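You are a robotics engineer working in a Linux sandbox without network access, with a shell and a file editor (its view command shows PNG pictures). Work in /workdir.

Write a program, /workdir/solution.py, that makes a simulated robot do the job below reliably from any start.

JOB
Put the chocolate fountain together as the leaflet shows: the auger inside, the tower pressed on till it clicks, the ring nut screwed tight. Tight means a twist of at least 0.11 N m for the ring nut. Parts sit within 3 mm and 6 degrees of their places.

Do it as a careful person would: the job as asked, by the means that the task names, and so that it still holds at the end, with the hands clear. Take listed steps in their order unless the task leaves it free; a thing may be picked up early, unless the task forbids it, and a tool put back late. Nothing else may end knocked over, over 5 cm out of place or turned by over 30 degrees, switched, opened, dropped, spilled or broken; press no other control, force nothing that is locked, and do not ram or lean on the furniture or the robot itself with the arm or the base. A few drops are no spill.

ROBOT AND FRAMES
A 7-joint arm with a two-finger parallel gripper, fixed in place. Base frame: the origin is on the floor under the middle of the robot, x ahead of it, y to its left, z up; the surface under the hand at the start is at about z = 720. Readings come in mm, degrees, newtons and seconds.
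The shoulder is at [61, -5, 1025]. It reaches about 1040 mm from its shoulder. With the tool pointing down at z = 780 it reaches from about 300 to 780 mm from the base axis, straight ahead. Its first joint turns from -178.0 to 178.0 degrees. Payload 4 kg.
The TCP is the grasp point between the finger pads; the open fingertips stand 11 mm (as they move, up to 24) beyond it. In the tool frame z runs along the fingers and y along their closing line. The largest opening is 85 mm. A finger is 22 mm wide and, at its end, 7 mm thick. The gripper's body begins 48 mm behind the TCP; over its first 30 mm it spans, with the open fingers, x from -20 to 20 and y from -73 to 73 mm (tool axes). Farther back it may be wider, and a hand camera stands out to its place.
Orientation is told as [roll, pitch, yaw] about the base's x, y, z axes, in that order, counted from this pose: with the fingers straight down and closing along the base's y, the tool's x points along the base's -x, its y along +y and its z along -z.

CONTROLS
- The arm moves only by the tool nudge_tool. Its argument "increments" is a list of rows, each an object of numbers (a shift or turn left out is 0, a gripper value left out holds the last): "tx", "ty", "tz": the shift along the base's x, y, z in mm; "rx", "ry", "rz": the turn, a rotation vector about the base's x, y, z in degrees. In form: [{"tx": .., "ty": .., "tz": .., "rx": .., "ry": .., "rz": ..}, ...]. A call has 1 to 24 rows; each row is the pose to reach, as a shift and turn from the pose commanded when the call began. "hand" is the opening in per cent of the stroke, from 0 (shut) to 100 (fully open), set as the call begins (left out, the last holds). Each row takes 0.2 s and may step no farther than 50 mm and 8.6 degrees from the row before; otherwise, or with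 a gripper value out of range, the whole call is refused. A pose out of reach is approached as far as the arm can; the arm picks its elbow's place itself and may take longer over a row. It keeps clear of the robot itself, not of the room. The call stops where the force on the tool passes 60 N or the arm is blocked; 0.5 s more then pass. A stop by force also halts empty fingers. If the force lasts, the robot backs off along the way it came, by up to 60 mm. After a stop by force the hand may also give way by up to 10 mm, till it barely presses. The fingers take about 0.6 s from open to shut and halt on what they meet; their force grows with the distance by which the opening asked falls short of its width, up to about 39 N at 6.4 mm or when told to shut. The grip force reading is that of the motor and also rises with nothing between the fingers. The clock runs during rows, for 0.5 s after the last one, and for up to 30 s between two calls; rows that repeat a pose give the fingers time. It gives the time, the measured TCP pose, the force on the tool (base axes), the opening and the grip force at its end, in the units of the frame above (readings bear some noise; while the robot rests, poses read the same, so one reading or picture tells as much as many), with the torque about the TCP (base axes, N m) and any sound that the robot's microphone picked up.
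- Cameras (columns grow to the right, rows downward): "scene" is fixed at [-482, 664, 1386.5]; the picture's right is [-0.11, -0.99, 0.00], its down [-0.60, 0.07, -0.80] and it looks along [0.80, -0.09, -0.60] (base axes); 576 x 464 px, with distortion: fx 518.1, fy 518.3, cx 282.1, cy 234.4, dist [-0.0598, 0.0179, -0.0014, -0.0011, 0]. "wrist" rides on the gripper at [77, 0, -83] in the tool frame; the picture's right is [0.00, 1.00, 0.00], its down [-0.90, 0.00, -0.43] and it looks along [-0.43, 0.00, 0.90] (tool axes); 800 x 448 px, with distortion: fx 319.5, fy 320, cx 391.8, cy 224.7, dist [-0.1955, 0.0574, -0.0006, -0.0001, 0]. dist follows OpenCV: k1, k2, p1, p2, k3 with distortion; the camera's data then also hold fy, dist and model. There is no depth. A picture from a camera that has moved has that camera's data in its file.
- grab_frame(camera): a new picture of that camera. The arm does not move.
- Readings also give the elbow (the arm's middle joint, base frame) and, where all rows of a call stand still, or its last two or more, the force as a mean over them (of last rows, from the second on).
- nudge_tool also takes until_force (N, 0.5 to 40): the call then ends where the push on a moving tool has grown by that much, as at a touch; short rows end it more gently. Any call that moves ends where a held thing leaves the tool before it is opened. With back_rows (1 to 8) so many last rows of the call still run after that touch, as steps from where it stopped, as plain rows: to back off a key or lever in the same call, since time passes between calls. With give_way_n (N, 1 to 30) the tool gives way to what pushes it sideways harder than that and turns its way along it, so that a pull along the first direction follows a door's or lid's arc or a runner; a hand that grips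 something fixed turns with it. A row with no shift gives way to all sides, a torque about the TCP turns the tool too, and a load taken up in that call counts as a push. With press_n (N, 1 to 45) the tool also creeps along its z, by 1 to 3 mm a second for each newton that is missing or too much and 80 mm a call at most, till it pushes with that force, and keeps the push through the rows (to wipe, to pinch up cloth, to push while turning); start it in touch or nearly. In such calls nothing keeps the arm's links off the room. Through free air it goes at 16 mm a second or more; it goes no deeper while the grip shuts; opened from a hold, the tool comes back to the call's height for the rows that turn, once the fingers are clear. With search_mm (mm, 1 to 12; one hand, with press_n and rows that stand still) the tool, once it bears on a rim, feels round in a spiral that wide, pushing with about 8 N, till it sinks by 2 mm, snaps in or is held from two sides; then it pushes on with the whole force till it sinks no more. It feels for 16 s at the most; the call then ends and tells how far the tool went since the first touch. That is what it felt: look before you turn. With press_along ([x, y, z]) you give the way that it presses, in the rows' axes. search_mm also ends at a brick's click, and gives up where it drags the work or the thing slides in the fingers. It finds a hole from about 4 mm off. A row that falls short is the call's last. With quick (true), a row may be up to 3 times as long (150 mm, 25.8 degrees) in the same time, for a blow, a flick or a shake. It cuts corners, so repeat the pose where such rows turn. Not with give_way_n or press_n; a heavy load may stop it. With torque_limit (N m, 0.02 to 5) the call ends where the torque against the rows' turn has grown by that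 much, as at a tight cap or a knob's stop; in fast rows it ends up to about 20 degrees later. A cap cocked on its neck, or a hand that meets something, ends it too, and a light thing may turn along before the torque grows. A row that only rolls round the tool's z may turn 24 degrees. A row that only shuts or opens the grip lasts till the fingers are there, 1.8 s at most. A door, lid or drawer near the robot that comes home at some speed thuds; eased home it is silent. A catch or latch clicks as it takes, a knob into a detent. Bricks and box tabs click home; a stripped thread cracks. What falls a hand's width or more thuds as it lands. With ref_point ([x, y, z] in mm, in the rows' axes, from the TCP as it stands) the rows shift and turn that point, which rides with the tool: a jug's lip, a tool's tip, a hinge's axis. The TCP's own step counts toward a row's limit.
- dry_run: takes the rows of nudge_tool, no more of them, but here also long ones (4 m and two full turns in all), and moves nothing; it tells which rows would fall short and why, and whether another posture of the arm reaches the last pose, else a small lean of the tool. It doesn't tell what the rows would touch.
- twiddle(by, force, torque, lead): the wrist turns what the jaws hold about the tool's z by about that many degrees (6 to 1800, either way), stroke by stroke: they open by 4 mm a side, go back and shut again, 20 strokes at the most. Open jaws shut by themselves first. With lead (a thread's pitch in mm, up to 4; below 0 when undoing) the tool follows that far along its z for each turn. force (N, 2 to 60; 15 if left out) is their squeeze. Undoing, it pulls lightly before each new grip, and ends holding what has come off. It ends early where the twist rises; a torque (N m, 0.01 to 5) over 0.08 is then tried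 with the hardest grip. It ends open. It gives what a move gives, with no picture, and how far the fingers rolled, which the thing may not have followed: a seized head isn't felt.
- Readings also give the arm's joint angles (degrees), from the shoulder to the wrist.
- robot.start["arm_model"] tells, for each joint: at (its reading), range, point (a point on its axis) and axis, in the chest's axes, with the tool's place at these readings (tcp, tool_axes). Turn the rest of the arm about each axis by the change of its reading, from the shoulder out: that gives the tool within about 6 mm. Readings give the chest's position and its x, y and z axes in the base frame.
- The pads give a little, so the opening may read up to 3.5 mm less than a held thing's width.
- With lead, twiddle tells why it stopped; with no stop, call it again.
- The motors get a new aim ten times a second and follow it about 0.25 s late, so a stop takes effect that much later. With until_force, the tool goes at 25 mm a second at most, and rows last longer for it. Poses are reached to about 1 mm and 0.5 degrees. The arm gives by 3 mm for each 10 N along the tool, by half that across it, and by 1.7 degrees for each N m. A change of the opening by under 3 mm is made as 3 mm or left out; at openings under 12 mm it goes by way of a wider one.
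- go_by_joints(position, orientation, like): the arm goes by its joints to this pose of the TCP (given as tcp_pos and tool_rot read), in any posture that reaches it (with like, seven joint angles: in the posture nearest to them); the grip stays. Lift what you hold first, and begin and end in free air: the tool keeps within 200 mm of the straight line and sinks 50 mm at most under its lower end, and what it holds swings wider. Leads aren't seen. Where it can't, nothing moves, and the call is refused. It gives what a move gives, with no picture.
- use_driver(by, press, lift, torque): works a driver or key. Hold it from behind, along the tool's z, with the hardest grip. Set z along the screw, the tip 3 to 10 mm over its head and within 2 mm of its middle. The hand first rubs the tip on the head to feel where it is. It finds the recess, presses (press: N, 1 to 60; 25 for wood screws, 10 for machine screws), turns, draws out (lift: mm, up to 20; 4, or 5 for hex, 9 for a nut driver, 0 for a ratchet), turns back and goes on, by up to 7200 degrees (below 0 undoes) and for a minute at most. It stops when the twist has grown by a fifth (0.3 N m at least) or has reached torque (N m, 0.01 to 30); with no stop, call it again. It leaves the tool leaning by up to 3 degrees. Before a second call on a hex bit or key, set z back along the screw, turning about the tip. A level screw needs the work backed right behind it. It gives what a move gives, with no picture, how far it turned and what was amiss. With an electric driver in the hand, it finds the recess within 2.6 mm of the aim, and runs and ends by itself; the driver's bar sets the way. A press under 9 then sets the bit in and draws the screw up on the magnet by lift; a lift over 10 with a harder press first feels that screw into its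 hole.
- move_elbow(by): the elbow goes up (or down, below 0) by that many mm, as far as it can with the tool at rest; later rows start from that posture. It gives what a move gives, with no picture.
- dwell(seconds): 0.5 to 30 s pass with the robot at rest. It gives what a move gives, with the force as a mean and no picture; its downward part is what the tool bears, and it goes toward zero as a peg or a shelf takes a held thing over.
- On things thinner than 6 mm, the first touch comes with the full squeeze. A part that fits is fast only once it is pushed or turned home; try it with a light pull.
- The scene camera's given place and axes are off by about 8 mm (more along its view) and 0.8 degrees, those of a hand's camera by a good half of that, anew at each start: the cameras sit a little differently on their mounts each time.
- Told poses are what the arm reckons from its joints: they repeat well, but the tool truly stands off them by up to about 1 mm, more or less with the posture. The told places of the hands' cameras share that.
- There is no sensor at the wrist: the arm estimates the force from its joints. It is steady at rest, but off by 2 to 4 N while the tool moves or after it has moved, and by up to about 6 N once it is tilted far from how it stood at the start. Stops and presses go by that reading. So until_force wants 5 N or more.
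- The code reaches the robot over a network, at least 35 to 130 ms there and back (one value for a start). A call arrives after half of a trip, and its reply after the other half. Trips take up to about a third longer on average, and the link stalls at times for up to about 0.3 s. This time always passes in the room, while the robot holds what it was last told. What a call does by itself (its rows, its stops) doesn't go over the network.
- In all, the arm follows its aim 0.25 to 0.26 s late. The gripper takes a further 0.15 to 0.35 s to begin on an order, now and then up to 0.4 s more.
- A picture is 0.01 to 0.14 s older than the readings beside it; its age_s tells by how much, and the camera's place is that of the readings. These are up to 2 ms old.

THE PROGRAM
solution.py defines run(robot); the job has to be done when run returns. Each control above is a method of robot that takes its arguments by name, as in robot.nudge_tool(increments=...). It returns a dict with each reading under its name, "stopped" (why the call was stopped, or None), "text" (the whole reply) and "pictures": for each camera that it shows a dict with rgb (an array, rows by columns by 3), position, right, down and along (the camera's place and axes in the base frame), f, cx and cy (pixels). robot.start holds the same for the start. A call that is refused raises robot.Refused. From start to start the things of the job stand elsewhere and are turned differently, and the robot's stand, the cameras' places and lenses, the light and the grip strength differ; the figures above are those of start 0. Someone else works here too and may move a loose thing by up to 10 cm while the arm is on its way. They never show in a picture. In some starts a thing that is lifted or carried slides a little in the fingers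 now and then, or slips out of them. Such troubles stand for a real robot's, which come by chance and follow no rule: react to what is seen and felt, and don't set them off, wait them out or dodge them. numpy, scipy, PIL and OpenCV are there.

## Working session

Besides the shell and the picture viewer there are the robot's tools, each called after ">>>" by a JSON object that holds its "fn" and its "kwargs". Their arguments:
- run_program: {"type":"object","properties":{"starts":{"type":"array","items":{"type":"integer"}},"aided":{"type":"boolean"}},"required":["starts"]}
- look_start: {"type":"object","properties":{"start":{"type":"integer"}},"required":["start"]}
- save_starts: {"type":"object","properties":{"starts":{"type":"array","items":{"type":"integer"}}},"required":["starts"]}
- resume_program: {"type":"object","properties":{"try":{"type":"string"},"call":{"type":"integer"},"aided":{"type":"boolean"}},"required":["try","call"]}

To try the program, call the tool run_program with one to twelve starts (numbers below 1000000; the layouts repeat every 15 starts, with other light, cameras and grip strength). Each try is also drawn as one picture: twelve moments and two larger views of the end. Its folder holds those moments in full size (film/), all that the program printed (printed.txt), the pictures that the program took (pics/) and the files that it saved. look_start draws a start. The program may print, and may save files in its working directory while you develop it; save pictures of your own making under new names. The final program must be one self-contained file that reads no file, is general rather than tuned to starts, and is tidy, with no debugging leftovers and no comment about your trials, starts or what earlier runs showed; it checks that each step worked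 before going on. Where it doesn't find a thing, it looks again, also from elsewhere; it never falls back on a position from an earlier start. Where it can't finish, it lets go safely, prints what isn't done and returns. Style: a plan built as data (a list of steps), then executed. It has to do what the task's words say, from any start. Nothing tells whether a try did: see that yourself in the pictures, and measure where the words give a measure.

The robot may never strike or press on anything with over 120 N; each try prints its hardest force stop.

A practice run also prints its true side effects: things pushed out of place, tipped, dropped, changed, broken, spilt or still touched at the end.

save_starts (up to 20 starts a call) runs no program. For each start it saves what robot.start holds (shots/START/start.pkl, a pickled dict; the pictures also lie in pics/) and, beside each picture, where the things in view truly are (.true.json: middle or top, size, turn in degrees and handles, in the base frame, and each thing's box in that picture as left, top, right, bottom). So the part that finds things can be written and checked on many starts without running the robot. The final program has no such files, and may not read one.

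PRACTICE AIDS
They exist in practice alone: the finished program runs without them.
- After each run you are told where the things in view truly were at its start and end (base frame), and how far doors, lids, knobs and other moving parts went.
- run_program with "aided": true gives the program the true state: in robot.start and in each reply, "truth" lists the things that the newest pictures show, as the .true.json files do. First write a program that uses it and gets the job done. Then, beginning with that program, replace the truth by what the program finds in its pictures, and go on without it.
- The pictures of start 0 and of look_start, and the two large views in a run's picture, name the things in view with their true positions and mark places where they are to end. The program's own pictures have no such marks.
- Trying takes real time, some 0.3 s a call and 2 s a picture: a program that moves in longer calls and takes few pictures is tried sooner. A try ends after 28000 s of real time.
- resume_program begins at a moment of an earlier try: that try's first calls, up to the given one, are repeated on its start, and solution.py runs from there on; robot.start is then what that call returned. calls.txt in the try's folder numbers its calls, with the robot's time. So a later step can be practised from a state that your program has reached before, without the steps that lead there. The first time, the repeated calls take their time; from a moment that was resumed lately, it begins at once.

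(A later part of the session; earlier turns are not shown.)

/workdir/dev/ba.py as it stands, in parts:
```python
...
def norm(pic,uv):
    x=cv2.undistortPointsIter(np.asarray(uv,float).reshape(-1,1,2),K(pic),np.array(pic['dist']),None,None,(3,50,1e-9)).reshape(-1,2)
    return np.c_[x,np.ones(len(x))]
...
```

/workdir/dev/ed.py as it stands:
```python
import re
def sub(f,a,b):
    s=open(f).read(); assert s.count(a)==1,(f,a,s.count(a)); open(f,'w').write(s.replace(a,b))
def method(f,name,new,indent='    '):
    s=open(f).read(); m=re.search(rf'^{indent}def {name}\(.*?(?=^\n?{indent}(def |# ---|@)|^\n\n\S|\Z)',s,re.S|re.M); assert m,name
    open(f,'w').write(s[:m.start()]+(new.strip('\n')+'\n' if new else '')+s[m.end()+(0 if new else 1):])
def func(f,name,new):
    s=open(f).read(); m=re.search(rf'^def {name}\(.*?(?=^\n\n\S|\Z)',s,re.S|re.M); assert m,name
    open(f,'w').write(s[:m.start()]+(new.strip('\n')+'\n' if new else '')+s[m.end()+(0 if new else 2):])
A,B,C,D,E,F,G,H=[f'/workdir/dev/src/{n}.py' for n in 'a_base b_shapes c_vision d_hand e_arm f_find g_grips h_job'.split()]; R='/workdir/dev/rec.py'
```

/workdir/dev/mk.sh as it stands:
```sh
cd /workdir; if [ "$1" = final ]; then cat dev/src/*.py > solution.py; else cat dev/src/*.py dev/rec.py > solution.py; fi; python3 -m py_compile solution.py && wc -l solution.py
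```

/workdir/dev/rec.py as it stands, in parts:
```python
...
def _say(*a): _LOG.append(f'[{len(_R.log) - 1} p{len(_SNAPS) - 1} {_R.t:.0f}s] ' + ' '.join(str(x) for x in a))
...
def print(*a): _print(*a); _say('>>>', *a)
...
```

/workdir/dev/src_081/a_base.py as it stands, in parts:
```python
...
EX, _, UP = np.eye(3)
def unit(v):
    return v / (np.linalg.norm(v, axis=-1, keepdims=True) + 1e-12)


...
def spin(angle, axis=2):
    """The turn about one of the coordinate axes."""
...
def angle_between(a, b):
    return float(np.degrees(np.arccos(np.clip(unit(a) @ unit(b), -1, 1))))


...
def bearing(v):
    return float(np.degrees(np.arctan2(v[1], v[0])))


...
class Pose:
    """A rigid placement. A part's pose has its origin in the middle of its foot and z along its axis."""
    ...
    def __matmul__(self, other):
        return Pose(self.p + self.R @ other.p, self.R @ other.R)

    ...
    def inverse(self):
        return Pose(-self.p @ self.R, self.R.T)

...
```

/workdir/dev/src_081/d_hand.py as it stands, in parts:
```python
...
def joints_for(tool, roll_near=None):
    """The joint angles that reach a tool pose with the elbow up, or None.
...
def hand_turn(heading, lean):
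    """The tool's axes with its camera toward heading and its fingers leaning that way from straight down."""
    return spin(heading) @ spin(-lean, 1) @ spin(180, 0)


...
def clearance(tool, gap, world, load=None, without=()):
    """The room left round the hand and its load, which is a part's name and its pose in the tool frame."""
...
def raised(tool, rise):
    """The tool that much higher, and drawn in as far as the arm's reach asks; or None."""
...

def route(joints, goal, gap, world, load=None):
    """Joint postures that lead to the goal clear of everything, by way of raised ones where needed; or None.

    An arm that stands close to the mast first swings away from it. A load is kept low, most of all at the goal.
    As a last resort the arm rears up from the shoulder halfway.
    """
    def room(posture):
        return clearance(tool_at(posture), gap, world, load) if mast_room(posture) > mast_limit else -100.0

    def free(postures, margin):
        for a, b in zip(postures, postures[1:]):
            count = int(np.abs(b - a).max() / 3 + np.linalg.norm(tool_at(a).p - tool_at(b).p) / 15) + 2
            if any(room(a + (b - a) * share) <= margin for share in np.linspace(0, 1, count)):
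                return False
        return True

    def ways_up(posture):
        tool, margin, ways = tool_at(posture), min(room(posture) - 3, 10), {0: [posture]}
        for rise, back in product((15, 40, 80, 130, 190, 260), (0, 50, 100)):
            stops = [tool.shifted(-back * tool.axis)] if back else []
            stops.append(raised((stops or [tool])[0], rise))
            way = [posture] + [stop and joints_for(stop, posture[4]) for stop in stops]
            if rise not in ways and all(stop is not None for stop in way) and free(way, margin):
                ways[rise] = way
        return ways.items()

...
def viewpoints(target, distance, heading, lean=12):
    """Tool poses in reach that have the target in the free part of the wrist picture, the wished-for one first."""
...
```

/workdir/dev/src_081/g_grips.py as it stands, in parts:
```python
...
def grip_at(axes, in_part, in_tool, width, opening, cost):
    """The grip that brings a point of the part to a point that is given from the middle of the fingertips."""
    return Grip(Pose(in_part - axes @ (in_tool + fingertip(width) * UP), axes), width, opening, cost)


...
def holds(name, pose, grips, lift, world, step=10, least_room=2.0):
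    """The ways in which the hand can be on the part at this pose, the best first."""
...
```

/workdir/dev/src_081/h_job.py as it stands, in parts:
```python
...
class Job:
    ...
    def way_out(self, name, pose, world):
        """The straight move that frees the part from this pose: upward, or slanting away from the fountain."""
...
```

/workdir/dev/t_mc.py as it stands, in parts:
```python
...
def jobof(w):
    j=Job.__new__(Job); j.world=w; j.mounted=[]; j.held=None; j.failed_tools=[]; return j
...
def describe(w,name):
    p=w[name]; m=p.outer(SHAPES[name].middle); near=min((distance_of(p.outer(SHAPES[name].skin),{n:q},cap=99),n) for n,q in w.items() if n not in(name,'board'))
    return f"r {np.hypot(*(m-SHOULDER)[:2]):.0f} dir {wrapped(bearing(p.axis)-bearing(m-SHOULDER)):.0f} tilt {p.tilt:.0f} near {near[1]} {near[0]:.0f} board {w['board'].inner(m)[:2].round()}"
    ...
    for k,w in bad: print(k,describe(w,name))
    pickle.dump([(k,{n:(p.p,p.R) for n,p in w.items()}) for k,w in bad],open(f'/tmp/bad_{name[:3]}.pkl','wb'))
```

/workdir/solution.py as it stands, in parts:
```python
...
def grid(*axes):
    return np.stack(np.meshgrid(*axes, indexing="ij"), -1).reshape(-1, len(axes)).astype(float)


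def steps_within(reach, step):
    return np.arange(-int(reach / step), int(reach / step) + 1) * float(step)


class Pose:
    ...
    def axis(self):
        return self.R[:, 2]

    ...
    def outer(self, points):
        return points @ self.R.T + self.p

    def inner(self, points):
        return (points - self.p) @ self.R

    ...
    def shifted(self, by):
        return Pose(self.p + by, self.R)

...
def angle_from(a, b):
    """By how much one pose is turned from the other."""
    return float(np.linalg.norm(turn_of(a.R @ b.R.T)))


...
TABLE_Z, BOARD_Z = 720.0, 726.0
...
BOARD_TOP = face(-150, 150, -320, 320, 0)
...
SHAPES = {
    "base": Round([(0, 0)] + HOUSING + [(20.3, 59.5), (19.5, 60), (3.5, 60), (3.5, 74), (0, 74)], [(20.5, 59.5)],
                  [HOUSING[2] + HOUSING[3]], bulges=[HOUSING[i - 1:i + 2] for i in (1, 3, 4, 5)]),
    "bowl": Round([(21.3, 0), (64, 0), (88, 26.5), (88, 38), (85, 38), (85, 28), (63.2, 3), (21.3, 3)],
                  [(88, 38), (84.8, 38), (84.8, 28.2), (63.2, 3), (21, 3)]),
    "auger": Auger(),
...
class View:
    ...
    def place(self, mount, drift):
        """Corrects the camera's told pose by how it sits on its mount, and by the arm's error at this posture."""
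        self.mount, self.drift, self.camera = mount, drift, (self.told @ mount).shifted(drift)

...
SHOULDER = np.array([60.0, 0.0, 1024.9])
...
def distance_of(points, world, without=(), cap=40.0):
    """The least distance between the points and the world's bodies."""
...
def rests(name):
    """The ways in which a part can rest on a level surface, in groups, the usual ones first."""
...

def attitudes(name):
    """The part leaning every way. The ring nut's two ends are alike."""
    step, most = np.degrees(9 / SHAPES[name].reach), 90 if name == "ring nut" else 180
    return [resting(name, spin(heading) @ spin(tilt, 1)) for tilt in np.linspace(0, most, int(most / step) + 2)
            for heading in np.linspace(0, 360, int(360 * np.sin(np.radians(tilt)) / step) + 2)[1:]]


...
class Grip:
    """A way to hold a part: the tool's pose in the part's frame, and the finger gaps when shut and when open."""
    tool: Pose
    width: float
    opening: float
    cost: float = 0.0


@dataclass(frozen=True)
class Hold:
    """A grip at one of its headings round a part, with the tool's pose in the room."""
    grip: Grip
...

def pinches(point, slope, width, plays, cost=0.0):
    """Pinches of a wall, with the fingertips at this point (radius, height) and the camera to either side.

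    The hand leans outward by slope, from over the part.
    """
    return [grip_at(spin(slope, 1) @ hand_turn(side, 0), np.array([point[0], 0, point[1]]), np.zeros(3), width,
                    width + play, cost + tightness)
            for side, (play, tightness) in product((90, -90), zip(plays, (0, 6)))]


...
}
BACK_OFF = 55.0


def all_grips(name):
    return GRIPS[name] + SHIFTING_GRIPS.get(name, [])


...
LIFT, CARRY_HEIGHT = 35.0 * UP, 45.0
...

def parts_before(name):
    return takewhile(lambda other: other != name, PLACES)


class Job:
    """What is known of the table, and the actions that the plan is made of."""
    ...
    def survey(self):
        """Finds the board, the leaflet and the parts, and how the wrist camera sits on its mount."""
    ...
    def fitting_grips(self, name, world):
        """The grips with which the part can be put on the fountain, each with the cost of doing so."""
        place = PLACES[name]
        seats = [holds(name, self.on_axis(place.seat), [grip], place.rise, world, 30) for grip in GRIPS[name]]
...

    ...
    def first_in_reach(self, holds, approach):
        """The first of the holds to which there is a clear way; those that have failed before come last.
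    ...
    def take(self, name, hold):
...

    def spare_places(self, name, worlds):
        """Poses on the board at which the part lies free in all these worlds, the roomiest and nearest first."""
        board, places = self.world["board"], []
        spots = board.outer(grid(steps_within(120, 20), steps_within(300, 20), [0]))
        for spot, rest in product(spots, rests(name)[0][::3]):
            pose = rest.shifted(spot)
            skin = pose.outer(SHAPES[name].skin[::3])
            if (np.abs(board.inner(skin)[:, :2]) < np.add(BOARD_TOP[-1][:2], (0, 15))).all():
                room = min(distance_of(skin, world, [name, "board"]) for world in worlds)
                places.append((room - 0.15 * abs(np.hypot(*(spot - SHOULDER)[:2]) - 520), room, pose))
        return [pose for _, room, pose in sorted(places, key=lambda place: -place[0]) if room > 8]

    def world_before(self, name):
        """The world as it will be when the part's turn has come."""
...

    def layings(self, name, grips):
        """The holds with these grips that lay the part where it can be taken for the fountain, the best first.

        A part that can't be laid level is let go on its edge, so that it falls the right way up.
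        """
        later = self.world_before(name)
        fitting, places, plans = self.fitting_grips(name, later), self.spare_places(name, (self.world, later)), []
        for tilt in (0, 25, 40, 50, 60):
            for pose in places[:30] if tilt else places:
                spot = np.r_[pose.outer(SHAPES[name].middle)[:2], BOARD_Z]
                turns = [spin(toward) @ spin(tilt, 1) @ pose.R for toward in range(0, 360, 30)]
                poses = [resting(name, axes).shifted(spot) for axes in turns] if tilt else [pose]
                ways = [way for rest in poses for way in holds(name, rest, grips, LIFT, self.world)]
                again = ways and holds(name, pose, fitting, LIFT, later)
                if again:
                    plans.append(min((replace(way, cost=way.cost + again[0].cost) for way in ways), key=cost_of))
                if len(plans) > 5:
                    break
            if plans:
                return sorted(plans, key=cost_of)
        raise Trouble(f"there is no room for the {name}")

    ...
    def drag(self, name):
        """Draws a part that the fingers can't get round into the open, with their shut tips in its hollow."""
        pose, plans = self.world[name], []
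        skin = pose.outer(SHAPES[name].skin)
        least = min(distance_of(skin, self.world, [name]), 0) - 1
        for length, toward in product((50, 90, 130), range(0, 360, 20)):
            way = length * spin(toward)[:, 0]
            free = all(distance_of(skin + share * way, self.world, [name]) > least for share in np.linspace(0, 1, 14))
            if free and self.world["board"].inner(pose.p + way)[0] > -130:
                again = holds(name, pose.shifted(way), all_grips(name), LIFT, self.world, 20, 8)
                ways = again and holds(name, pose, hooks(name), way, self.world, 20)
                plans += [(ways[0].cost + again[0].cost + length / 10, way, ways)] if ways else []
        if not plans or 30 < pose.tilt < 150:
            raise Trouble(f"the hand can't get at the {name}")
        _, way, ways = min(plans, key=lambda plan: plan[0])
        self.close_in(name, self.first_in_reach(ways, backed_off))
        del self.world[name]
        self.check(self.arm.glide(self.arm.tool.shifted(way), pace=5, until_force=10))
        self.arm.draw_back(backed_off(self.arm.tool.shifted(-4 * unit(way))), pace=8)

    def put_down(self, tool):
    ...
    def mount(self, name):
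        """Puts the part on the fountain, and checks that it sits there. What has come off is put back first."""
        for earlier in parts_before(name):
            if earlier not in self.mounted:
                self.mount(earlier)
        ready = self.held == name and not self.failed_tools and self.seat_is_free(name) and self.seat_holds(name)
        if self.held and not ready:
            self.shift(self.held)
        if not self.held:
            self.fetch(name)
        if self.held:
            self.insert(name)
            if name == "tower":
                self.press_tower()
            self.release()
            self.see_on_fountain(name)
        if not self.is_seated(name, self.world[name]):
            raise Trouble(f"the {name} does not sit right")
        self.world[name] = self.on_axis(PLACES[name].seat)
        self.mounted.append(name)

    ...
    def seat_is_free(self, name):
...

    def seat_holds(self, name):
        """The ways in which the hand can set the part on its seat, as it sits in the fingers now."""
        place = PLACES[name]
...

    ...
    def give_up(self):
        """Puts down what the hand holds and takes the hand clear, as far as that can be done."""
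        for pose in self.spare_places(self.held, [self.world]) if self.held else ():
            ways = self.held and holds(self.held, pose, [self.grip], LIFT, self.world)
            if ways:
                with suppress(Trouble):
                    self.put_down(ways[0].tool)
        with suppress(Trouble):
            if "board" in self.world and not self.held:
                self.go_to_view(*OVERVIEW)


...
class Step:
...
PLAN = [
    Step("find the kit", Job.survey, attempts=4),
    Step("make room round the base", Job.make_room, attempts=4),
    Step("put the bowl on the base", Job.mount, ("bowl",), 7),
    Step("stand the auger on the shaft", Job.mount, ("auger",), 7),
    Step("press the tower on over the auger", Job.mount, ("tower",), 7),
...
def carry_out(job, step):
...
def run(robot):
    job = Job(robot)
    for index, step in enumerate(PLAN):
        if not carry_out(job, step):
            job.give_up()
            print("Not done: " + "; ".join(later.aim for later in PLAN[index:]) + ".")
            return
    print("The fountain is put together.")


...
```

```bash
cd /workdir && for n in auger "ring nut" crown; do python3 dev/t_mc.py "$n" 200; done
```

```text
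auger 35 of 200
0 r 655 dir 179 tilt 90 near base 0 board [ 42. -84.]
13 r 645 dir 2 tilt 90 near base 23 board [  57. -103.]
6 r 487 dir 133 tilt 90 near base 23 board [ -4. -94.]
13 r 748 dir -70 tilt 90 near leaflet 9 board [ 158. -172.]
7 r 722 dir -119 tilt 90 near base 2 board [128. -14.]
3 r 719 dir 150 tilt 90 near pin 12 board [ 109. -130.]
0 r 615 dir -75 tilt 90 near base 0 board [ -2. -75.]
3 r 715 dir -134 tilt 90 near pin 2 board [  97. -104.]
3 r 740 dir 67 tilt 90 near tower 5 board [ 130. -129.]
10 r 613 dir -164 tilt 90 near pin 3 board [  87. -135.]
13 r 643 dir 146 tilt 90 near base 2 board [  56. -105.]
7 r 655 dir 3 tilt 90 near base 28 board [  69. -107.]
10 r 596 dir -10 tilt 90 near pin 22 board [  66. -114.]
9 r 622 dir -153 tilt 90 near pin 28 board [  84. -107.]
0 r 709 dir 1 tilt 90 near base 16 board [ 99. -86.]
7 r 674 dir -138 tilt 90 near base 0 board [ 87. -73.]
8 r 484 dir 158 tilt 90 near base 15 board [  7. -90.]
13 r 655 dir -167 tilt 90 near base 7 board [ 67. -85.]
3 r 802 dir 72 tilt 90 near leaflet 35 board [ 189. -108.]
3 r 723 dir 45 tilt 90 near pin 2 board [103. -95.]
14 r 568 dir 24 tilt 90 near base 22 board [ 86. -97.]
3 r 796 dir 48 tilt 90 near tower 0 board [ 199. -185.]
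0 r 679 dir -22 tilt 90 near base 18 board [  72. -104.]
0 r 737 dir -121 tilt 90 near base 8 board [120. -60.]
9 r 644 dir -168 tilt 90 near base 7 board [105. -75.]
3 r 756 dir -153 tilt 90 near pin 18 board [133. -80.]
6 r 538 dir 20 tilt 90 near base 6 board [ 48. -96.]
0 r 663 dir -29 tilt 90 near base 13 board [  55. -100.]
9 r 575 dir 6 tilt 90 near base 0 board [ 37. -83.]
7 r 640 dir -14 tilt 90 near pin 5 board [  54. -121.]
5 r 474 dir 127 tilt 90 near small tier 6 board [ -6. -79.]
6 r 638 dir 65 tilt 90 near base 27 board [143. -52.]
5 r 550 dir 18 tilt 90 near pin 26 board [  76. -113.]
1 r 609 dir -161 tilt 90 near ring nut 22 board [  79. -108.]
2 r 566 dir 27 tilt 90 near base 22 board [ 95. -90.]
ring nut 23 of 200
12 r 724 dir -153 tilt 90 near base 37 board [167. -44.]
1 r 729 dir -2 tilt 90 near base 46 board [178. -10.]
1 r 691 dir -25 tilt 0 near base 3 board [109.  68.]
12 r 721 dir 137 tilt 90 near base 6 board [116.  68.]
10 r 698 dir -18 tilt 0 near base 8 board [143.  -3.]
10 r 721 dir -107 tilt 90 near base 32 board [167.  -4.]
3 r 691 dir 27 tilt 90 near base 11 board [  71. -101.]
12 r 712 dir 127 tilt 90 near base 2 board [136.   4.]
4 r 735 dir -10 tilt 0 near base 29 board [155. -47.]
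10 r 713 dir 176 tilt 90 near base 27 board [154.  10.]
14 r 603 dir 135 tilt 90 near base 6 board [112. -57.]
0 r 586 dir 131 tilt 90 near base 17 board [-33. -75.]
1 r 702 dir -19 tilt 0 near base 10 board [145.   6.]
1 r 688 dir -15 tilt 0 near base 18 board [145. -40.]
1 r 716 dir 117 tilt 90 near base 25 board [162.  -1.]
5 r 589 dir 168 tilt 90 near base 2 board [57. 92.]
12 r 724 dir -111 tilt 90 near base 22 board [157. -15.]
14 r 673 dir 25 tilt 90 near base 29 board [165.   7.]
8 r 618 dir -12 tilt 90 near base 13 board [135. -43.]
10 r 693 dir -17 tilt 0 near base 10 board [143. -22.]
14 r 613 dir 164 tilt 90 near base 0 board [120. -48.]
1 r 685 dir 75 tilt 90 near base 12 board [142. -39.]
2 r 572 dir 11 tilt 90 near base 1 board [ 99. -76.]
crown 0 of 200
```

```bash
cd /workdir && for n in "large tier" "medium tier" "small tier" bowl; do python3 dev/t_mc.py "$n" 150; done
```

```text
large tier 0 of 150
medium tier 0 of 150
small tier 0 of 150
bowl 0 of 150
```

```bash
cd /workdir && cat > dev/t_mc3.py <<'EOF'
import sys; which=sys.argv[1]; sys.argv=sys.argv[:1]
exec(open('/workdir/dev/t_mc.py').read())
name={'aug':'auger','rin':'ring nut'}[which]
bad=[(k,{n:Pose(*p) for n,p in w.items()}) for k,w in pickle.load(open(f'/tmp/bad_{which}.pkl','rb'))]
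def slanted(width,height,depth,leans,plays=(12,7)):
    return [grip_at(hand_turn(0,l),height*UP,-(depth-11*abs(np.cos(np.radians(l))))/abs(np.sin(np.radians(l)))*UP,width,width+p,0) for l in leans for p in plays]
L=(90,-90,110,-110,70,-70,130,-130,50,-50,145,-145,35,-35)
if which=='aug': sets={f'{h}':slanted(21,h,8,L) for h in (6,35,61,85,108)}
else: sets={f'{h}/{d}':slanted(40,h,d,L) for h in (11,) for d in (7,12)}|{'ends':[grip_at(spin(90,0)@spin(0),11*UP,-6*UP,22,22+p,0) for p in (14,8)]+[grip_at(spin(90,0)@spin(90),11*UP,-6*UP,22,22+p,0) for p in (14,8)]}
def one(i):
    k,w=bad[i]; out=[]
    for n,g in sets.items():
        j=jobof(w); H=holds(name,w[name],g,j.way_out(name,w[name],w),w,5)
        if H: out.append(f"{n}:{sorted({round(angle_between(h.grip.tool.axis,-UP)) for h in H})}")
    return f"{k} {describe(w,name)} -> "+' '.join(out)
with mp.Pool(2) as p: print(*p.map(one,range(len(bad))),sep='\n')
EOF
time python3 dev/t_mc3.py aug; python3 dev/t_mc3.py rin
```

```text
0 r 655 dir 179 tilt 90 near base 0 board [ 42. -84.] -> 85:[35] 108:[35, 50]
13 r 645 dir 2 tilt 90 near base 23 board [  57. -103.] -> 6:[130, 145]
6 r 487 dir 133 tilt 90 near base 23 board [ -4. -94.] -> 6:[110, 130] 35:[130]
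13 r 748 dir -70 tilt 90 near leaflet 9 board [ 158. -172.] -> 35:[110] 61:[110] 85:[110] 108:[70, 90, 110, 130]
7 r 722 dir -119 tilt 90 near base 2 board [128. -14.] -> 
3 r 719 dir 150 tilt 90 near pin 12 board [ 109. -130.] -> 6:[70] 35:[70, 90]
0 r 615 dir -75 tilt 90 near base 0 board [ -2. -75.] -> 85:[50] 108:[50, 70]
3 r 715 dir -134 tilt 90 near pin 2 board [  97. -104.] -> 61:[50, 70] 85:[70, 90]
3 r 740 dir 67 tilt 90 near tower 5 board [ 130. -129.] -> 35:[90, 110] 61:[90, 110, 130] 85:[110, 130] 108:[110, 130]
10 r 613 dir -164 tilt 90 near pin 3 board [  87. -135.] -> 6:[50, 70, 90] 35:[50, 70, 90] 85:[70, 90, 110] 108:[70, 90, 110]
13 r 643 dir 146 tilt 90 near base 2 board [  56. -105.] -> 
7 r 655 dir 3 tilt 90 near base 28 board [  69. -107.] -> 6:[130, 145]
10 r 596 dir -10 tilt 90 near pin 22 board [  66. -114.] -> 6:[130]
9 r 622 dir -153 tilt 90 near pin 28 board [  84. -107.] -> 85:[35, 50] 108:[35, 50, 70]
0 r 709 dir 1 tilt 90 near base 16 board [ 99. -86.] -> 
7 r 674 dir -138 tilt 90 near base 0 board [ 87. -73.] -> 85:[35] 108:[35, 50]
8 r 484 dir 158 tilt 90 near base 15 board [  7. -90.] -> 
13 r 655 dir -167 tilt 90 near base 7 board [ 67. -85.] -> 108:[35]
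3 r 802 dir 72 tilt 90 near leaflet 35 board [ 189. -108.] -> 
3 r 723 dir 45 tilt 90 near pin 2 board [103. -95.] -> 35:[110, 130] 61:[130]
14 r 568 dir 24 tilt 90 near base 22 board [ 86. -97.] -> 6:[110, 130, 145] 35:[130, 145]
3 r 796 dir 48 tilt 90 near tower 0 board [ 199. -185.] -> 35:[110] 61:[110, 130] 85:[110, 130] 108:[130]
0 r 679 dir -22 tilt 90 near base 18 board [  72. -104.] -> 108:[90]
0 r 737 dir -121 tilt 90 near base 8 board [120. -60.] -> 85:[35, 50] 108:[35, 50, 70]
9 r 644 dir -168 tilt 90 near base 7 board [105. -75.] -> 
3 r 756 dir -153 tilt 90 near pin 18 board [133. -80.] -> 6:[50] 108:[50]
6 r 538 dir 20 tilt 90 near base 6 board [ 48. -96.] -> 6:[90, 110, 130] 35:[130, 145]
0 r 663 dir -29 tilt 90 near base 13 board [  55. -100.] -> 
9 r 575 dir 6 tilt 90 near base 0 board [ 37. -83.] -> 6:[110, 130]
7 r 640 dir -14 tilt 90 near pin 5 board [  54. -121.] -> 6:[145]
5 r 474 dir 127 tilt 90 near small tier 6 board [ -6. -79.] -> 6:[110, 130]
6 r 638 dir 65 tilt 90 near base 27 board [143. -52.] -> 6:[110, 130, 145] 35:[130, 145] 61:[145] 85:[130, 145]
5 r 550 dir 18 tilt 90 near pin 26 board [  76. -113.] -> 6:[90, 110, 130] 35:[130, 145] 61:[145]
1 r 609 dir -161 tilt 90 near ring nut 22 board [  79. -108.] -> 61:[35] 85:[35, 50] 108:[35, 50, 70]
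2 r 566 dir 27 tilt 90 near base 22 board [ 95. -90.] -> 6:[130, 145]
12 r 724 dir -153 tilt 90 near base 37 board [167. -44.] -> 11/7:[70] ends:[90]
1 r 729 dir -2 tilt 90 near base 46 board [178. -10.] -> 11/7:[110] 11/12:[90]
1 r 691 dir -25 tilt 0 near base 3 board [109.  68.] -> 
12 r 721 dir 137 tilt 90 near base 6 board [116.  68.] -> 
10 r 698 dir -18 tilt 0 near base 8 board [143.  -3.] -> 
10 r 721 dir -107 tilt 90 near base 32 board [167.  -4.] -> ends:[90]
3 r 691 dir 27 tilt 90 near base 11 board [  71. -101.] -> 11/7:[130, 145] 11/12:[145]
12 r 712 dir 127 tilt 90 near base 2 board [136.   4.] -> 
4 r 735 dir -10 tilt 0 near base 29 board [155. -47.] -> 11/7:[50]
10 r 713 dir 176 tilt 90 near base 27 board [154.  10.] -> 
14 r 603 dir 135 tilt 90 near base 6 board [112. -57.] -> 
0 r 586 dir 131 tilt 90 near base 17 board [-33. -75.] -> ends:[90]
1 r 702 dir -19 tilt 0 near base 10 board [145.   6.] -> 
1 r 688 dir -15 tilt 0 near base 18 board [145. -40.] -> 11/7:[35, 50]
1 r 716 dir 117 tilt 90 near base 25 board [162.  -1.] -> 
5 r 589 dir 168 tilt 90 near base 2 board [57. 92.] -> ends:[90]
12 r 724 dir -111 tilt 90 near base 22 board [157. -15.] -> ends:[90]
14 r 673 dir 25 tilt 90 near base 29 board [165.   7.] -> ends:[90]
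8 r 618 dir -12 tilt 90 near base 13 board [135. -43.] -> ends:[90]
10 r 693 dir -17 tilt 0 near base 10 board [143. -22.] -> 
14 r 613 dir 164 tilt 90 near base 0 board [120. -48.] -> 
1 r 685 dir 75 tilt 90 near base 12 board [142. -39.] -> 11/7:[145] 11/12:[145]
2 r 572 dir 11 tilt 90 near base 1 board [ 99. -76.] -> ends:[90]
real	0m24.674s
user	0m42.890s
sys	0m0.067s
```

```bash
cd /workdir && cat dev/mkexp.py; ls dev; cat > /tmp/e3.py <<'EOF'
exec(open('/workdir/dev/ed.py').read())
sub(G,'''    """A way to hold a part: the tool's pose in the part's frame, and the finger gaps when shut and when open."""
    tool: Pose
    width: float
    opening: float
    cost: float = 0.0
''','''    """A way to hold a part: the tool's pose in the part's frame, and the finger gaps when shut and when open.

    An awkward grip is good only for moving a lying part into the open.
    """
    tool: Pose
    width: float
    opening: float
    cost: float = 0.0
    awkward: bool = False
''')
sub(G,'''def pinches(point''','''def awkward_grips(width, height, depth, cost=0.0):
    """Grips across a lying rod, leaning along it, with the pads' lowest corners so far past its axis."""
    grips = []
    for lean, side, (play, tightness) in product((0, 20, -20, 40, -40, 55, -55), (90, -90), ((12, 0), (7, 6))):
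        past = (depth - 11 * np.sin(np.radians(abs(lean)))) / np.cos(np.radians(lean))
        grips.append(grip_at(hand_turn(0, side + lean), height * UP, -past * UP, width, width + play,
                             cost + tightness + 0.3 * abs(lean)))
    return [replace(grip, awkward=True) for grip in grips]


def end_grips(length):
    """Grips on the two ends of a lying ring."""
    return [replace(grip_at(spin(side, 0), length / 2 * UP, -4 * UP, length, length + play, tightness), awkward=True)
            for side, (play, tightness) in product((90, -90), ((14, 0), (8, 6)))]


def pinches(point''')
sub(G,'''BACK_OFF = 55.0
''','''AWKWARD_GRIPS = {
    "tower": [grip for width, height in ((46.6, 20), (42.3, 66), (38.4, 91), (34.6, 115), (30.4, 135))
              for grip in awkward_grips(width, height, 9, abs(height - 66) / 3)],
    "auger": [grip for height in (8, 35, 61, 85, 108) for grip in awkward_grips(21, height, 8, abs(height - 61) / 5)],
    "ring nut": awkward_grips(40, 11, 9) + end_grips(22),
}
BACK_OFF = 55.0
''')
method(H,'spare_places','''
    def spare_places(self, name, attitudes, worlds):
        """Poses on the board at which the part lies free in all these worlds, the roomiest and nearest first."""
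        board, places = self.world["board"], []
        spots = board.outer(grid(steps_within(120, 20), steps_within(300, 20), [0]))
        for spot, rest in product(spots, attitudes[::3]):
            pose = rest.shifted(spot)
            skin = pose.outer(SHAPES[name].skin[::3])
            if (np.abs(board.inner(skin)[:, :2]) < np.add(BOARD_TOP[-1][:2], (0, 15))).all():
                room = min(distance_of(skin, world, [name, "board"]) for world in worlds)
                places.append((room - 0.15 * abs(np.hypot(*(spot - SHOULDER)[:2]) - 520), room, pose))
        return [pose for _, room, pose in sorted(places, key=lambda place: -place[0]) if room > 8]
'''.replace('attitudes','poses'))
sub(H,'''        later = self.world_before(name)
        fitting, places, plans = self.fitting_grips(name, later), self.spare_places(name, (self.world, later)), []
''','''        later, plans = self.world_before(name), []
        fitting, places = self.fitting_grips(name, later), self.spare_places(name, rests(name)[0], (self.world, later))
''')
method(H,'shift','''
    def open_layings(self, name):
        """The holds that lay the held part on its side, with room for the usual grips, the best first."""
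        later, plans = self.world_before(name), []
        lying = next(poses for poses in rests(name) if is_lying(poses[0]))
        for pose in self.spare_places(name, lying, (self.world, later)):
            ways = holds(name, pose, [self.grip], LIFT, self.world)
            if ways and holds(name, pose, all_grips(name), LIFT, later, 20, 8):
                plans.append(ways[0])
            if len(plans) > 20:
                break
        return sorted(plans, key=lambda way: way.cost + 0.1 * angle_from(way.tool, self.arm.tool))

    def shifting_picks(self, name):
        """The holds with which the part is best taken to be laid elsewhere."""
        picks = {id(grip.tool): ways for grip in all_grips(name) if (ways := self.picks(name, [grip], self.world))}
        if picks:
            chosen = self.layings(name, [replace(ways[0].grip, cost=ways[0].cost) for ways in picks.values()])[0].grip
            return picks[id(chosen.tool)]
        pose = self.world[name]
        grips = AWKWARD_GRIPS.get(name, []) if is_lying(pose) else []
        return holds(name, pose, grips, self.way_out(name, pose, self.world), self.world, step=5)

    def shift(self, name):
        """Moves the part to somewhere from where it can be put on the fountain, or else at least into the open."""
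        if not self.held:
            picks = self.shifting_picks(name)
            if not picks:
                return self.drag(name)
            self.take(name, self.first_in_reach(picks, backed_off))
        ways = self.open_layings(name) if self.grip.awkward else self.layings(name, [self.grip])
        self.put_down(self.first_in_reach(ways, lambda tool: tool.shifted(LIFT)).tool)
''')
sub(H,"if not plans or 30 < pose.tilt < 150:","if not plans or is_lying(pose):")
sub(H,'''def parts_before(name):''','''def is_lying(pose):
    return 30 < pose.tilt < 150


def parts_before(name):''')
sub(H,'''        ready = self.held == name and not self.failed_tools and self.seat_is_free(name) and self.seat_holds(name)
        if self.held and not ready:
''','''        well_held = self.held == name and not self.grip.awkward and not self.failed_tools
        if self.held and not (well_held and self.seat_is_free(name) and self.seat_holds(name)):
''')
sub(H,'''        for pose in self.spare_places(self.held, [self.world]) if self.held else ():
            ways = self.held and holds(self.held, pose, [self.grip], LIFT, self.world)
            if ways:
                with suppress(Trouble):
                    self.put_down(ways[0].tool)
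''','''        for poses in rests(self.held) if self.held else ():
            for pose in self.spare_places(self.held, poses, [self.world]) if self.held else ():
                ways = self.held and holds(self.held, pose, [self.grip], LIFT, self.world)
                if ways:
                    with suppress(Trouble):
                        self.put_down(ways[0].tool)
''')
EOF
python3 /tmp/e3.py && sh dev/mk.sh final && awk 'length>120' solution.py; cp dev/final_081.py solution.py
```

```text
# usage: mkexp.py RUN PICINDEX EXPFILE  -> solution.py that restores the job's state as at that picture; prints the call to resume from
import sys,pickle,glob,base64
exec(open('/workdir/dev/load.py').read())
log,S=snaps_of(sys.argv[1]); s=dict(S[int(sys.argv[2])]); s.pop('truth')
src=''.join(open(f).read() for f in sorted(glob.glob('/workdir/dev/src/*.py')))
L=lambda x: [L(y) for y in x] if isinstance(x,(tuple,list)) else x.tolist() if hasattr(x,'tolist') else {k:L(v) for k,v in x.items()} if isinstance(x,dict) else x
src+=f'''
_S={L(s)!r}
def restored(robot):
    j=Job(robot); j.arm.mount=Pose(*_S['mount']); j.world={{n:Pose(*p) for n,p in _S['world'].items()}}; j.held=_S['held']; j.mounted=list(_S['mounted'])
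    j.grip=_S['grip'] and Grip(Pose(*_S['grip'][0]),*_S['grip'][1:]); j.arm.tower_clicked='tower' in j.mounted
    return j
'''+open(sys.argv[3]).read()+open('/workdir/dev/rec.py').read()
open('/workdir/solution.py','w').write(src); compile(src,'x','exec'); print('resume',run_dir(sys.argv[1]),'call',s['i']-1)
ba.py
calls.py
drops.py
dump.py
e0.py
e1.py
ed.py
final_058.py
final_077.py
final_081.py
kin_test.py
lib0.py
lib1.py
load.py
mk.sh
mkd.sh
mkexp.py
mont.py
moves.py
ov.py
rec.py
rz.py
src
src_047
src_052
src_057
src_058
src_077
src_081
sum.sh
t_4012.py
t_carry.py
t_find.py
t_grip.py
t_mast.py
t_mast2.py
t_mc.py
t_mc2.py
t_mc3.py
t_plan.py
t_rand.py
t_rz.py
t_seat.py
tw.py
tws.py
worlds
x_auger.py
x_fin.py
x_nut.py
x_pop.py
x_pop2.py
x_pop3.py
x_side.py
x_side2.py
x_tight.py
x_tower.py
2055 solution.py
```

```bash
cd /workdir && cat > dev/t_mc4.py <<'EOF'
import sys; sys.argv=sys.argv[:1]
exec(open('/workdir/dev/t_mc.py').read())
B=[(name,k,{n:Pose(*p) for n,p in w.items()}) for name in ('tower','auger','ring nut') for k,w in pickle.load(open(f'/tmp/bad_{name[:3]}.pkl','rb'))]
class A_: pass
def one(i):
    name,k,w=B[i]; t0=time.process_time(); j=jobof(dict(w)); j.arm=A_(); b=w['board']; j.mounted=list(parts_before(name))
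    j.arm.tool=next(viewpoints(b.outer(np.array([10.,0,0])),430,bearing(b.R[:,0]))); j.arm.joints=joints_for(j.arm.tool); j.arm.gap=85
    try:
        P=j.shifting_picks(name)
        if not P: return f'{name} {k} none tilt {w[name].tilt:.0f}'
        h=j.first_in_reach(P,backed_off); p=j.world.pop(name); j.held=name; j.grip=replace(h.grip,tool=p.inverse()@h.tool)
        j.arm.tool=h.tool.shifted(j.way_out(name,p,j.world)); j.arm.joints=joints_for(j.arm.tool); j.arm.gap=h.grip.width
        W=j.open_layings(name); d=j.first_in_reach(W,lambda t:t.shifted(LIFT))
        return f"{name} {k} ok h {h.grip.tool.p[2]:.0f} lean {angle_between(h.grip.tool.axis,-UP):.0f} cost {h.cost:.0f} lay {len(W)} turn {angle_from(d.tool,h.tool):.0f} {time.process_time()-t0:.0f}s"
    except Trouble as t: return f'{name} {k} TROUBLE {t} held {j.held}'
with mp.Pool(2) as p: print(*p.map(one,range(len(B)),1),sep='\n')
EOF
time python3 dev/t_mc4.py
```

```text
tower 12 ok h 8 lean 130 cost 52 lay 21 turn 20 8s
tower 14 ok h 135 lean 90 cost 28 lay 21 turn 75 8s
tower 9 TROUBLE there is no clear way for the hand held tower
tower 7 ok h 121 lean 70 cost 31 lay 21 turn 41 9s
tower 3 ok h 15 lean 110 cost 47 lay 21 turn 62 9s
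tower 8 TROUBLE there is no clear way for the hand held tower
tower 14 ok h 148 lean 50 cost 53 lay 21 turn 25 9s
tower 13 ok h 135 lean 90 cost 23 lay 21 turn 5 8s
tower 1 ok h 128 lean 50 cost 36 lay 21 turn 55 9s
tower 2 ok h 15 lean 110 cost 26 lay 21 turn 55 10s
tower 7 ok h 97 lean 70 cost 23 lay 21 turn 85 9s
tower 0 ok h 3 lean 145 cost 33 lay 21 turn 5 10s
tower 9 TROUBLE there is no clear way for the hand held tower
tower 7 ok h 141 lean 70 cost 39 lay 21 turn 37 9s
tower 2 ok h 135 lean 90 cost 31 lay 21 turn 10 9s
auger 0 ok h 123 lean 50 cost 22 lay 21 turn 6 12s
auger 13 ok h -13 lean 145 cost 30 lay 21 turn 30 12s
auger 6 ok h 1 lean 110 cost 20 lay 21 turn 48 10s
auger 13 ok h 54 lean 110 cost 9 lay 21 turn 30 9s
auger 7 none tilt 90
auger 3 ok h 35 lean 90 cost 15 lay 21 turn 24 10s
auger 0 ok h 115 lean 70 cost 20 lay 21 turn 12 11s
auger 3 TROUBLE there is no clear way for the hand held auger
auger 3 ok h 61 lean 90 cost 3 lay 21 turn 0 10s
auger 10 ok h 8 lean 90 cost 25 lay 21 turn 49 9s
auger 13 none tilt 90
auger 7 ok h -13 lean 145 cost 60 lay 21 turn 6 9s
auger 10 ok h -7 lean 130 cost 53 lay 21 turn 55 9s
auger 9 ok h 106 lean 35 cost 24 lay 21 turn 18 9s
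auger 0 none tilt 90
auger 7 TROUBLE there is no clear way for the hand held auger
auger 8 none tilt 90
auger 13 TROUBLE there is no clear way for the hand held auger
auger 3 none tilt 90
auger 3 TROUBLE there is no clear way for the hand held auger
auger 14 ok h 1 lean 110 cost 24 lay 21 turn 36 8s
auger 3 ok h 54 lean 110 cost 10 lay 21 turn 24 10s
auger 0 ok h 108 lean 90 cost 47 lay 21 turn 0 9s
auger 0 TROUBLE there is no clear way for the hand held auger
auger 9 none tilt 90
auger 3 ok h 23 lean 50 cost 45 lay 21 turn 35 9s
auger 6 ok h 20 lean 130 cost 22 lay 21 turn 18 9s
auger 0 none tilt 90
auger 9 ok h -7 lean 130 cost 26 lay 21 turn 36 9s
auger 7 TROUBLE there is no clear way for the hand held None
auger 5 TROUBLE there is no clear way for the hand held auger
auger 6 ok h 1 lean 110 cost 19 lay 21 turn 78 9s
auger 5 ok h 20 lean 130 cost 23 lay 21 turn 6 8s
auger 1 ok h 115 lean 70 cost 22 lay 21 turn 60 8s
auger 2 TROUBLE there is no clear way for the hand held auger
ring nut 12 ok h 11 lean 90 cost 7 lay 21 turn 0 5s
ring nut 1 ok h 11 lean 90 cost 12 lay 21 turn 15 4s
ring nut 1 none tilt 0
ring nut 12 none tilt 90
ring nut 10 none tilt 0
ring nut 10 ok h 11 lean 90 cost 4 lay 21 turn 0 5s
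ring nut 3 ok h -7 lean 145 cost 35 lay 21 turn 0 5s
ring nut 12 none tilt 90
ring nut 4 none tilt 0
ring nut 10 none tilt 90
ring nut 14 none tilt 90
ring nut 0 ok h 11 lean 90 cost 3 lay 21 turn 18 5s
ring nut 1 none tilt 0
ring nut 1 none tilt 0
ring nut 1 none tilt 90
ring nut 5 ok h 11 lean 90 cost 5 lay 21 turn 52 5s
ring nut 12 TROUBLE there is no clear way for the hand held ring nut
ring nut 14 ok h 11 lean 90 cost 37 lay 21 turn 10 4s
ring nut 8 ok h 11 lean 90 cost 12 lay 21 turn 70 6s
ring nut 10 none tilt 0
ring nut 14 none tilt 90
ring nut 1 ok h -7 lean 145 cost 47 lay 21 turn 0 5s
ring nut 2 ok h 11 lean 90 cost 4 lay 21 turn 52 5s
real	4m11.756s
user	8m16.249s
sys	0m0.120s
```

```bash
cd /workdir && cat > dev/t_mc5.py <<'EOF'
import sys; sys.argv=sys.argv[:1]
exec(open('/workdir/dev/t_mc.py').read())
B=[(name,k,{n:Pose(*p) for n,p in w.items()}) for name in ('tower','auger','ring nut') for k,w in pickle.load(open(f'/tmp/bad_{name[:3]}.pkl','rb'))]
class A_: pass
def one(i):
    name,k,w=B[i]; t0=time.process_time(); j=jobof(dict(w)); j.arm=A_(); b=w['board']; j.mounted=list(parts_before(name))
    P=j.shifting_picks(name); h=P[0]; p=j.world.pop(name); way=j.way_out(name,p,j.world); tool=h.tool.shifted(way); load=(name,p.inverse().__matmul__(h.tool).inverse())
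    r=[round(clearance(tool.shifted(z*UP),h.grip.width,j.world,load)) for z in (0,15,40,80,130)]
    rh=[round(clearance(tool.shifted(z*UP),h.grip.width,j.world)) for z in (0,15,40,80,130)]
    return f"{name} {k} way {way.round()} rooms {r} hand {rh} raised {[raised(tool,z) is not None for z in (15,40,80,130)]} J {joints_for(tool).round()}"
with mp.Pool(2) as p: print(*p.map(one,[2,5,12,22,30,32,34,38,44,45,49,66],1),sep='\n')
EOF
time python3 dev/t_mc5.py
```

```text
tower 9 way [ 0.  0. 35.] rooms [11, 4, 4, 31, 40] hand [14, 13, 15, 39, 40] raised [True, True, True, True] J [ 31.  45.   0. 122.  44. -34. -13.]
tower 8 way [  7. -10.  33.] rooms [10, 4, 0, 28, 40] hand [13, 6, 11, 39, 40] raised [True, True, False, True] J [-16.  49.   0. 128.  51. -49.   9.]
tower 9 way [22.  3. 27.] rooms [12, 5, 3, 26, 40] hand [28, 35, 40, 40, 40] raised [True, True, True, True] J [41. 67.  0. 40. -5. 77. 81.]
auger 3 way [ 0.  0. 35.] rooms [9, 6, -2, 26, 40] hand [15, 12, 8, 34, 40] raised [True, True, True, True] J [ 47.  59.   0.  75. -59.  41. -74.]
auger 7 way [12. -3. 33.] rooms [16, 6, -2, 23, 40] hand [18, 14, 10, 33, 40] raised [True, True, True, True] J [ 28.  53.   0.  91. -70.  37. 121.]
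auger 13 way [ 0.  0. 35.] rooms [8, -1, -2, 26, 40] hand [8, -1, -2, 29, 40] raised [True, True, True, True] J [ 33.  53.   0. 123.  31. -52.  -8.]
auger 3 way [ 0.  0. 35.] rooms [14, 6, -1, 26, 40] hand [14, 20, 18, 40, 40] raised [True, True, True, True] J [ 54.  59.   0.  61. -21.  50.  67.]
auger 0 way [ 0.  0. 35.] rooms [12, 2, -2, 26, 40] hand [12, 17, 14, 38, 40] raised [True, True, True, True] J [ 49.  65.   0.  49. -22.  62.  80.]
auger 7 way [ 0.  0. 35.] rooms [2, 7, 8, 31, 40] hand [2, 7, 8, 31, 40] raised [True, True, True, True] J [ 56.  53.   0. 129. -22. -57.  -7.]
auger 5 way [ 0.  0. 35.] rooms [14, 5, -2, 26, 40] hand [14, 12, 8, 33, 40] raised [True, True, True, True] J [ -7.  69.   0.  50. -21.  96. -30.]
auger 2 way [ 0.  0. 35.] rooms [6, 10, 4, 28, 40] hand [6, 10, 8, 32, 40] raised [True, True, True, True] J [-15.  42.   0. 128.  47. -33.  -3.]
ring nut 12 way [ 0.  0. 35.] rooms [4, 7, 4, 29, 40] hand [4, 12, 12, 40, 40] raised [True, True, True, True] J [ 21.  77.   0.  16.   0.  88. -21.]
real	0m15.389s
user	0m29.247s
sys	0m0.062s
```

```bash
cd /workdir && cat > /tmp/e4.py <<'EOF'
exec(open('/workdir/dev/ed.py').read())
sub(D,'''        for rise, back in product((15, 40, 80, 130, 190, 260), (0, 50, 100)):
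            stops = [tool.shifted(-back * tool.axis)] if back else []
            stops.append(raised((stops or [tool])[0], rise))
''','''        for rise, start in product((15, 40, 80, 130, 190, 260), [None] + ways_out(tool, world)):
            stops = ([start] if start else []) + [raised(start or tool, rise)]
''')
sub(D,'''def route(joints''','''def ways_out(tool, world):
    """Poses from which a hemmed-in tool may go up: back along its fingers or, beside the fountain, away from that."""
    away = (tool.p - world.get("base", tool).p) * [1, 1, 0]
    asides = (0, 50, -50, 90, -90) if 60 < np.linalg.norm(away) < 200 else ()
    return ([tool.shifted(-back * tool.axis) for back in (50, 100)]
            + [tool.shifted(length * spin(aside) @ unit(away)) for length, aside in product((25, 60), asides)])


def route(joints''')
sub(D,'''            stops = ([start] if start else []) + [raised(start or tool, rise)]
            way = [posture] + [stop and joints_for(stop, posture[4]) for stop in stops]
            if rise not in ways and all(stop is not None for stop in way) and free(way, margin):
                ways[rise] = way
''','''            if rise not in ways:
                stops = ([start] if start else []) + [raised(start or tool, rise)]
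                way = [posture] + [stop and joints_for(stop, posture[4]) for stop in stops]
                if all(stop is not None for stop in way) and free(way, margin):
                    ways[rise] = way
''')
EOF
python3 /tmp/e4.py && sed -i 's/p.map(one,range(len(B)),1)/p.map(one,[2,5,12,22,30,32,34,38,44,45,49,66],1)/' dev/t_mc4.py && time python3 dev/t_mc4.py
```

```text
tower 9 ok h 148 lean 50 cost 37 lay 21 turn 55 9s
tower 8 ok h 3 lean 145 cost 41 lay 21 turn 15 8s
tower 9 ok h 135 lean 90 cost 26 lay 21 turn 0 9s
auger 3 ok h 76 lean 50 cost 16 lay 21 turn 0 10s
auger 7 ok h 123 lean 50 cost 27 lay 21 turn 0 10s
auger 13 ok h 129 lean 35 cost 36 lay 21 turn 6 10s
auger 3 ok h 28 lean 110 cost 13 lay 21 turn 18 11s
auger 0 ok h 115 lean 70 cost 18 lay 21 turn 24 11s
auger 7 ok h -13 lean 145 cost 72 lay 21 turn 24 9s
auger 5 ok h -7 lean 130 cost 25 lay 21 turn 138 9s
auger 2 ok h -7 lean 130 cost 40 lay 21 turn 16 10s
ring nut 12 ok h 11 lean 90 cost 32 lay 21 turn 0 5s
real	0m57.768s
user	1m53.004s
sys	0m0.103s
```

```bash
cd /workdir && cat > dev/x_awk.py <<'EOF'

def _setup(job, name, rng):
    picks = {id(g.tool): w for g in all_grips(name) if (w := job.picks(name, [g], job.world))}
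    grips = [w[0].grip for w in picks.values()]
    lying = next(poses for poses in rests(name) if is_lying(poses[0]))
    for _ in range(1500):
        spot = job.world['base'].p + rng.uniform(90, 150) * spin(rng.uniform(0, 360))[:, 0]
        if job.world['board'].inner(spot)[0] > 135: continue
        pose = lying[rng.integers(len(lying))].shifted(np.r_[spot[:2], BOARD_Z])
        later = {**job.world_before(name), name: pose}
        if distance_of(pose.outer(SHAPES[name].skin), later, [name, 'board']) < 4 or distance_of(pose.outer(SHAPES[name].skin), job.world, [name, 'board']) < 4: continue
        ways = holds(name, pose, grips, LIFT, job.world)
        if not ways or job.picks(name, all_grips(name), later, 0.5): continue
        if not holds(name, pose, AWKWARD_GRIPS[name], job.way_out(name, pose, later), later, 10, 3): continue
        _say('SETUP', name, job.world['board'].inner(spot))
        job.take(name, job.first_in_reach(picks[id(ways[0].grip.tool)], backed_off))
        job.put_down(job.first_in_reach(holds(name, pose, [job.grip], LIFT, job.world, least_room=1), lambda t: t.shifted(LIFT)).tool)
        return
    _say('>>> no setup for', name)

def run(robot):
    job = Job(robot); rng = np.random.default_rng(int(abs(robot.start['tcp_pos'][0]) * 10))
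    job.survey()
    for name in ('auger', 'tower', 'ring nut'):
        carry_out(job, Step('setup', _setup, (name, rng), 1))
        if job.held: job.shift(job.held)
    for index, step in enumerate(PLAN[2:-3]):
        if not carry_out(job, step):
            job.give_up(); print('Not done: ' + step.aim); return
    print('done')
EOF
cat dev/src/*.py dev/x_awk.py dev/rec.py > solution.py && python3 -m py_compile solution.py
```

```text
(no output)
```

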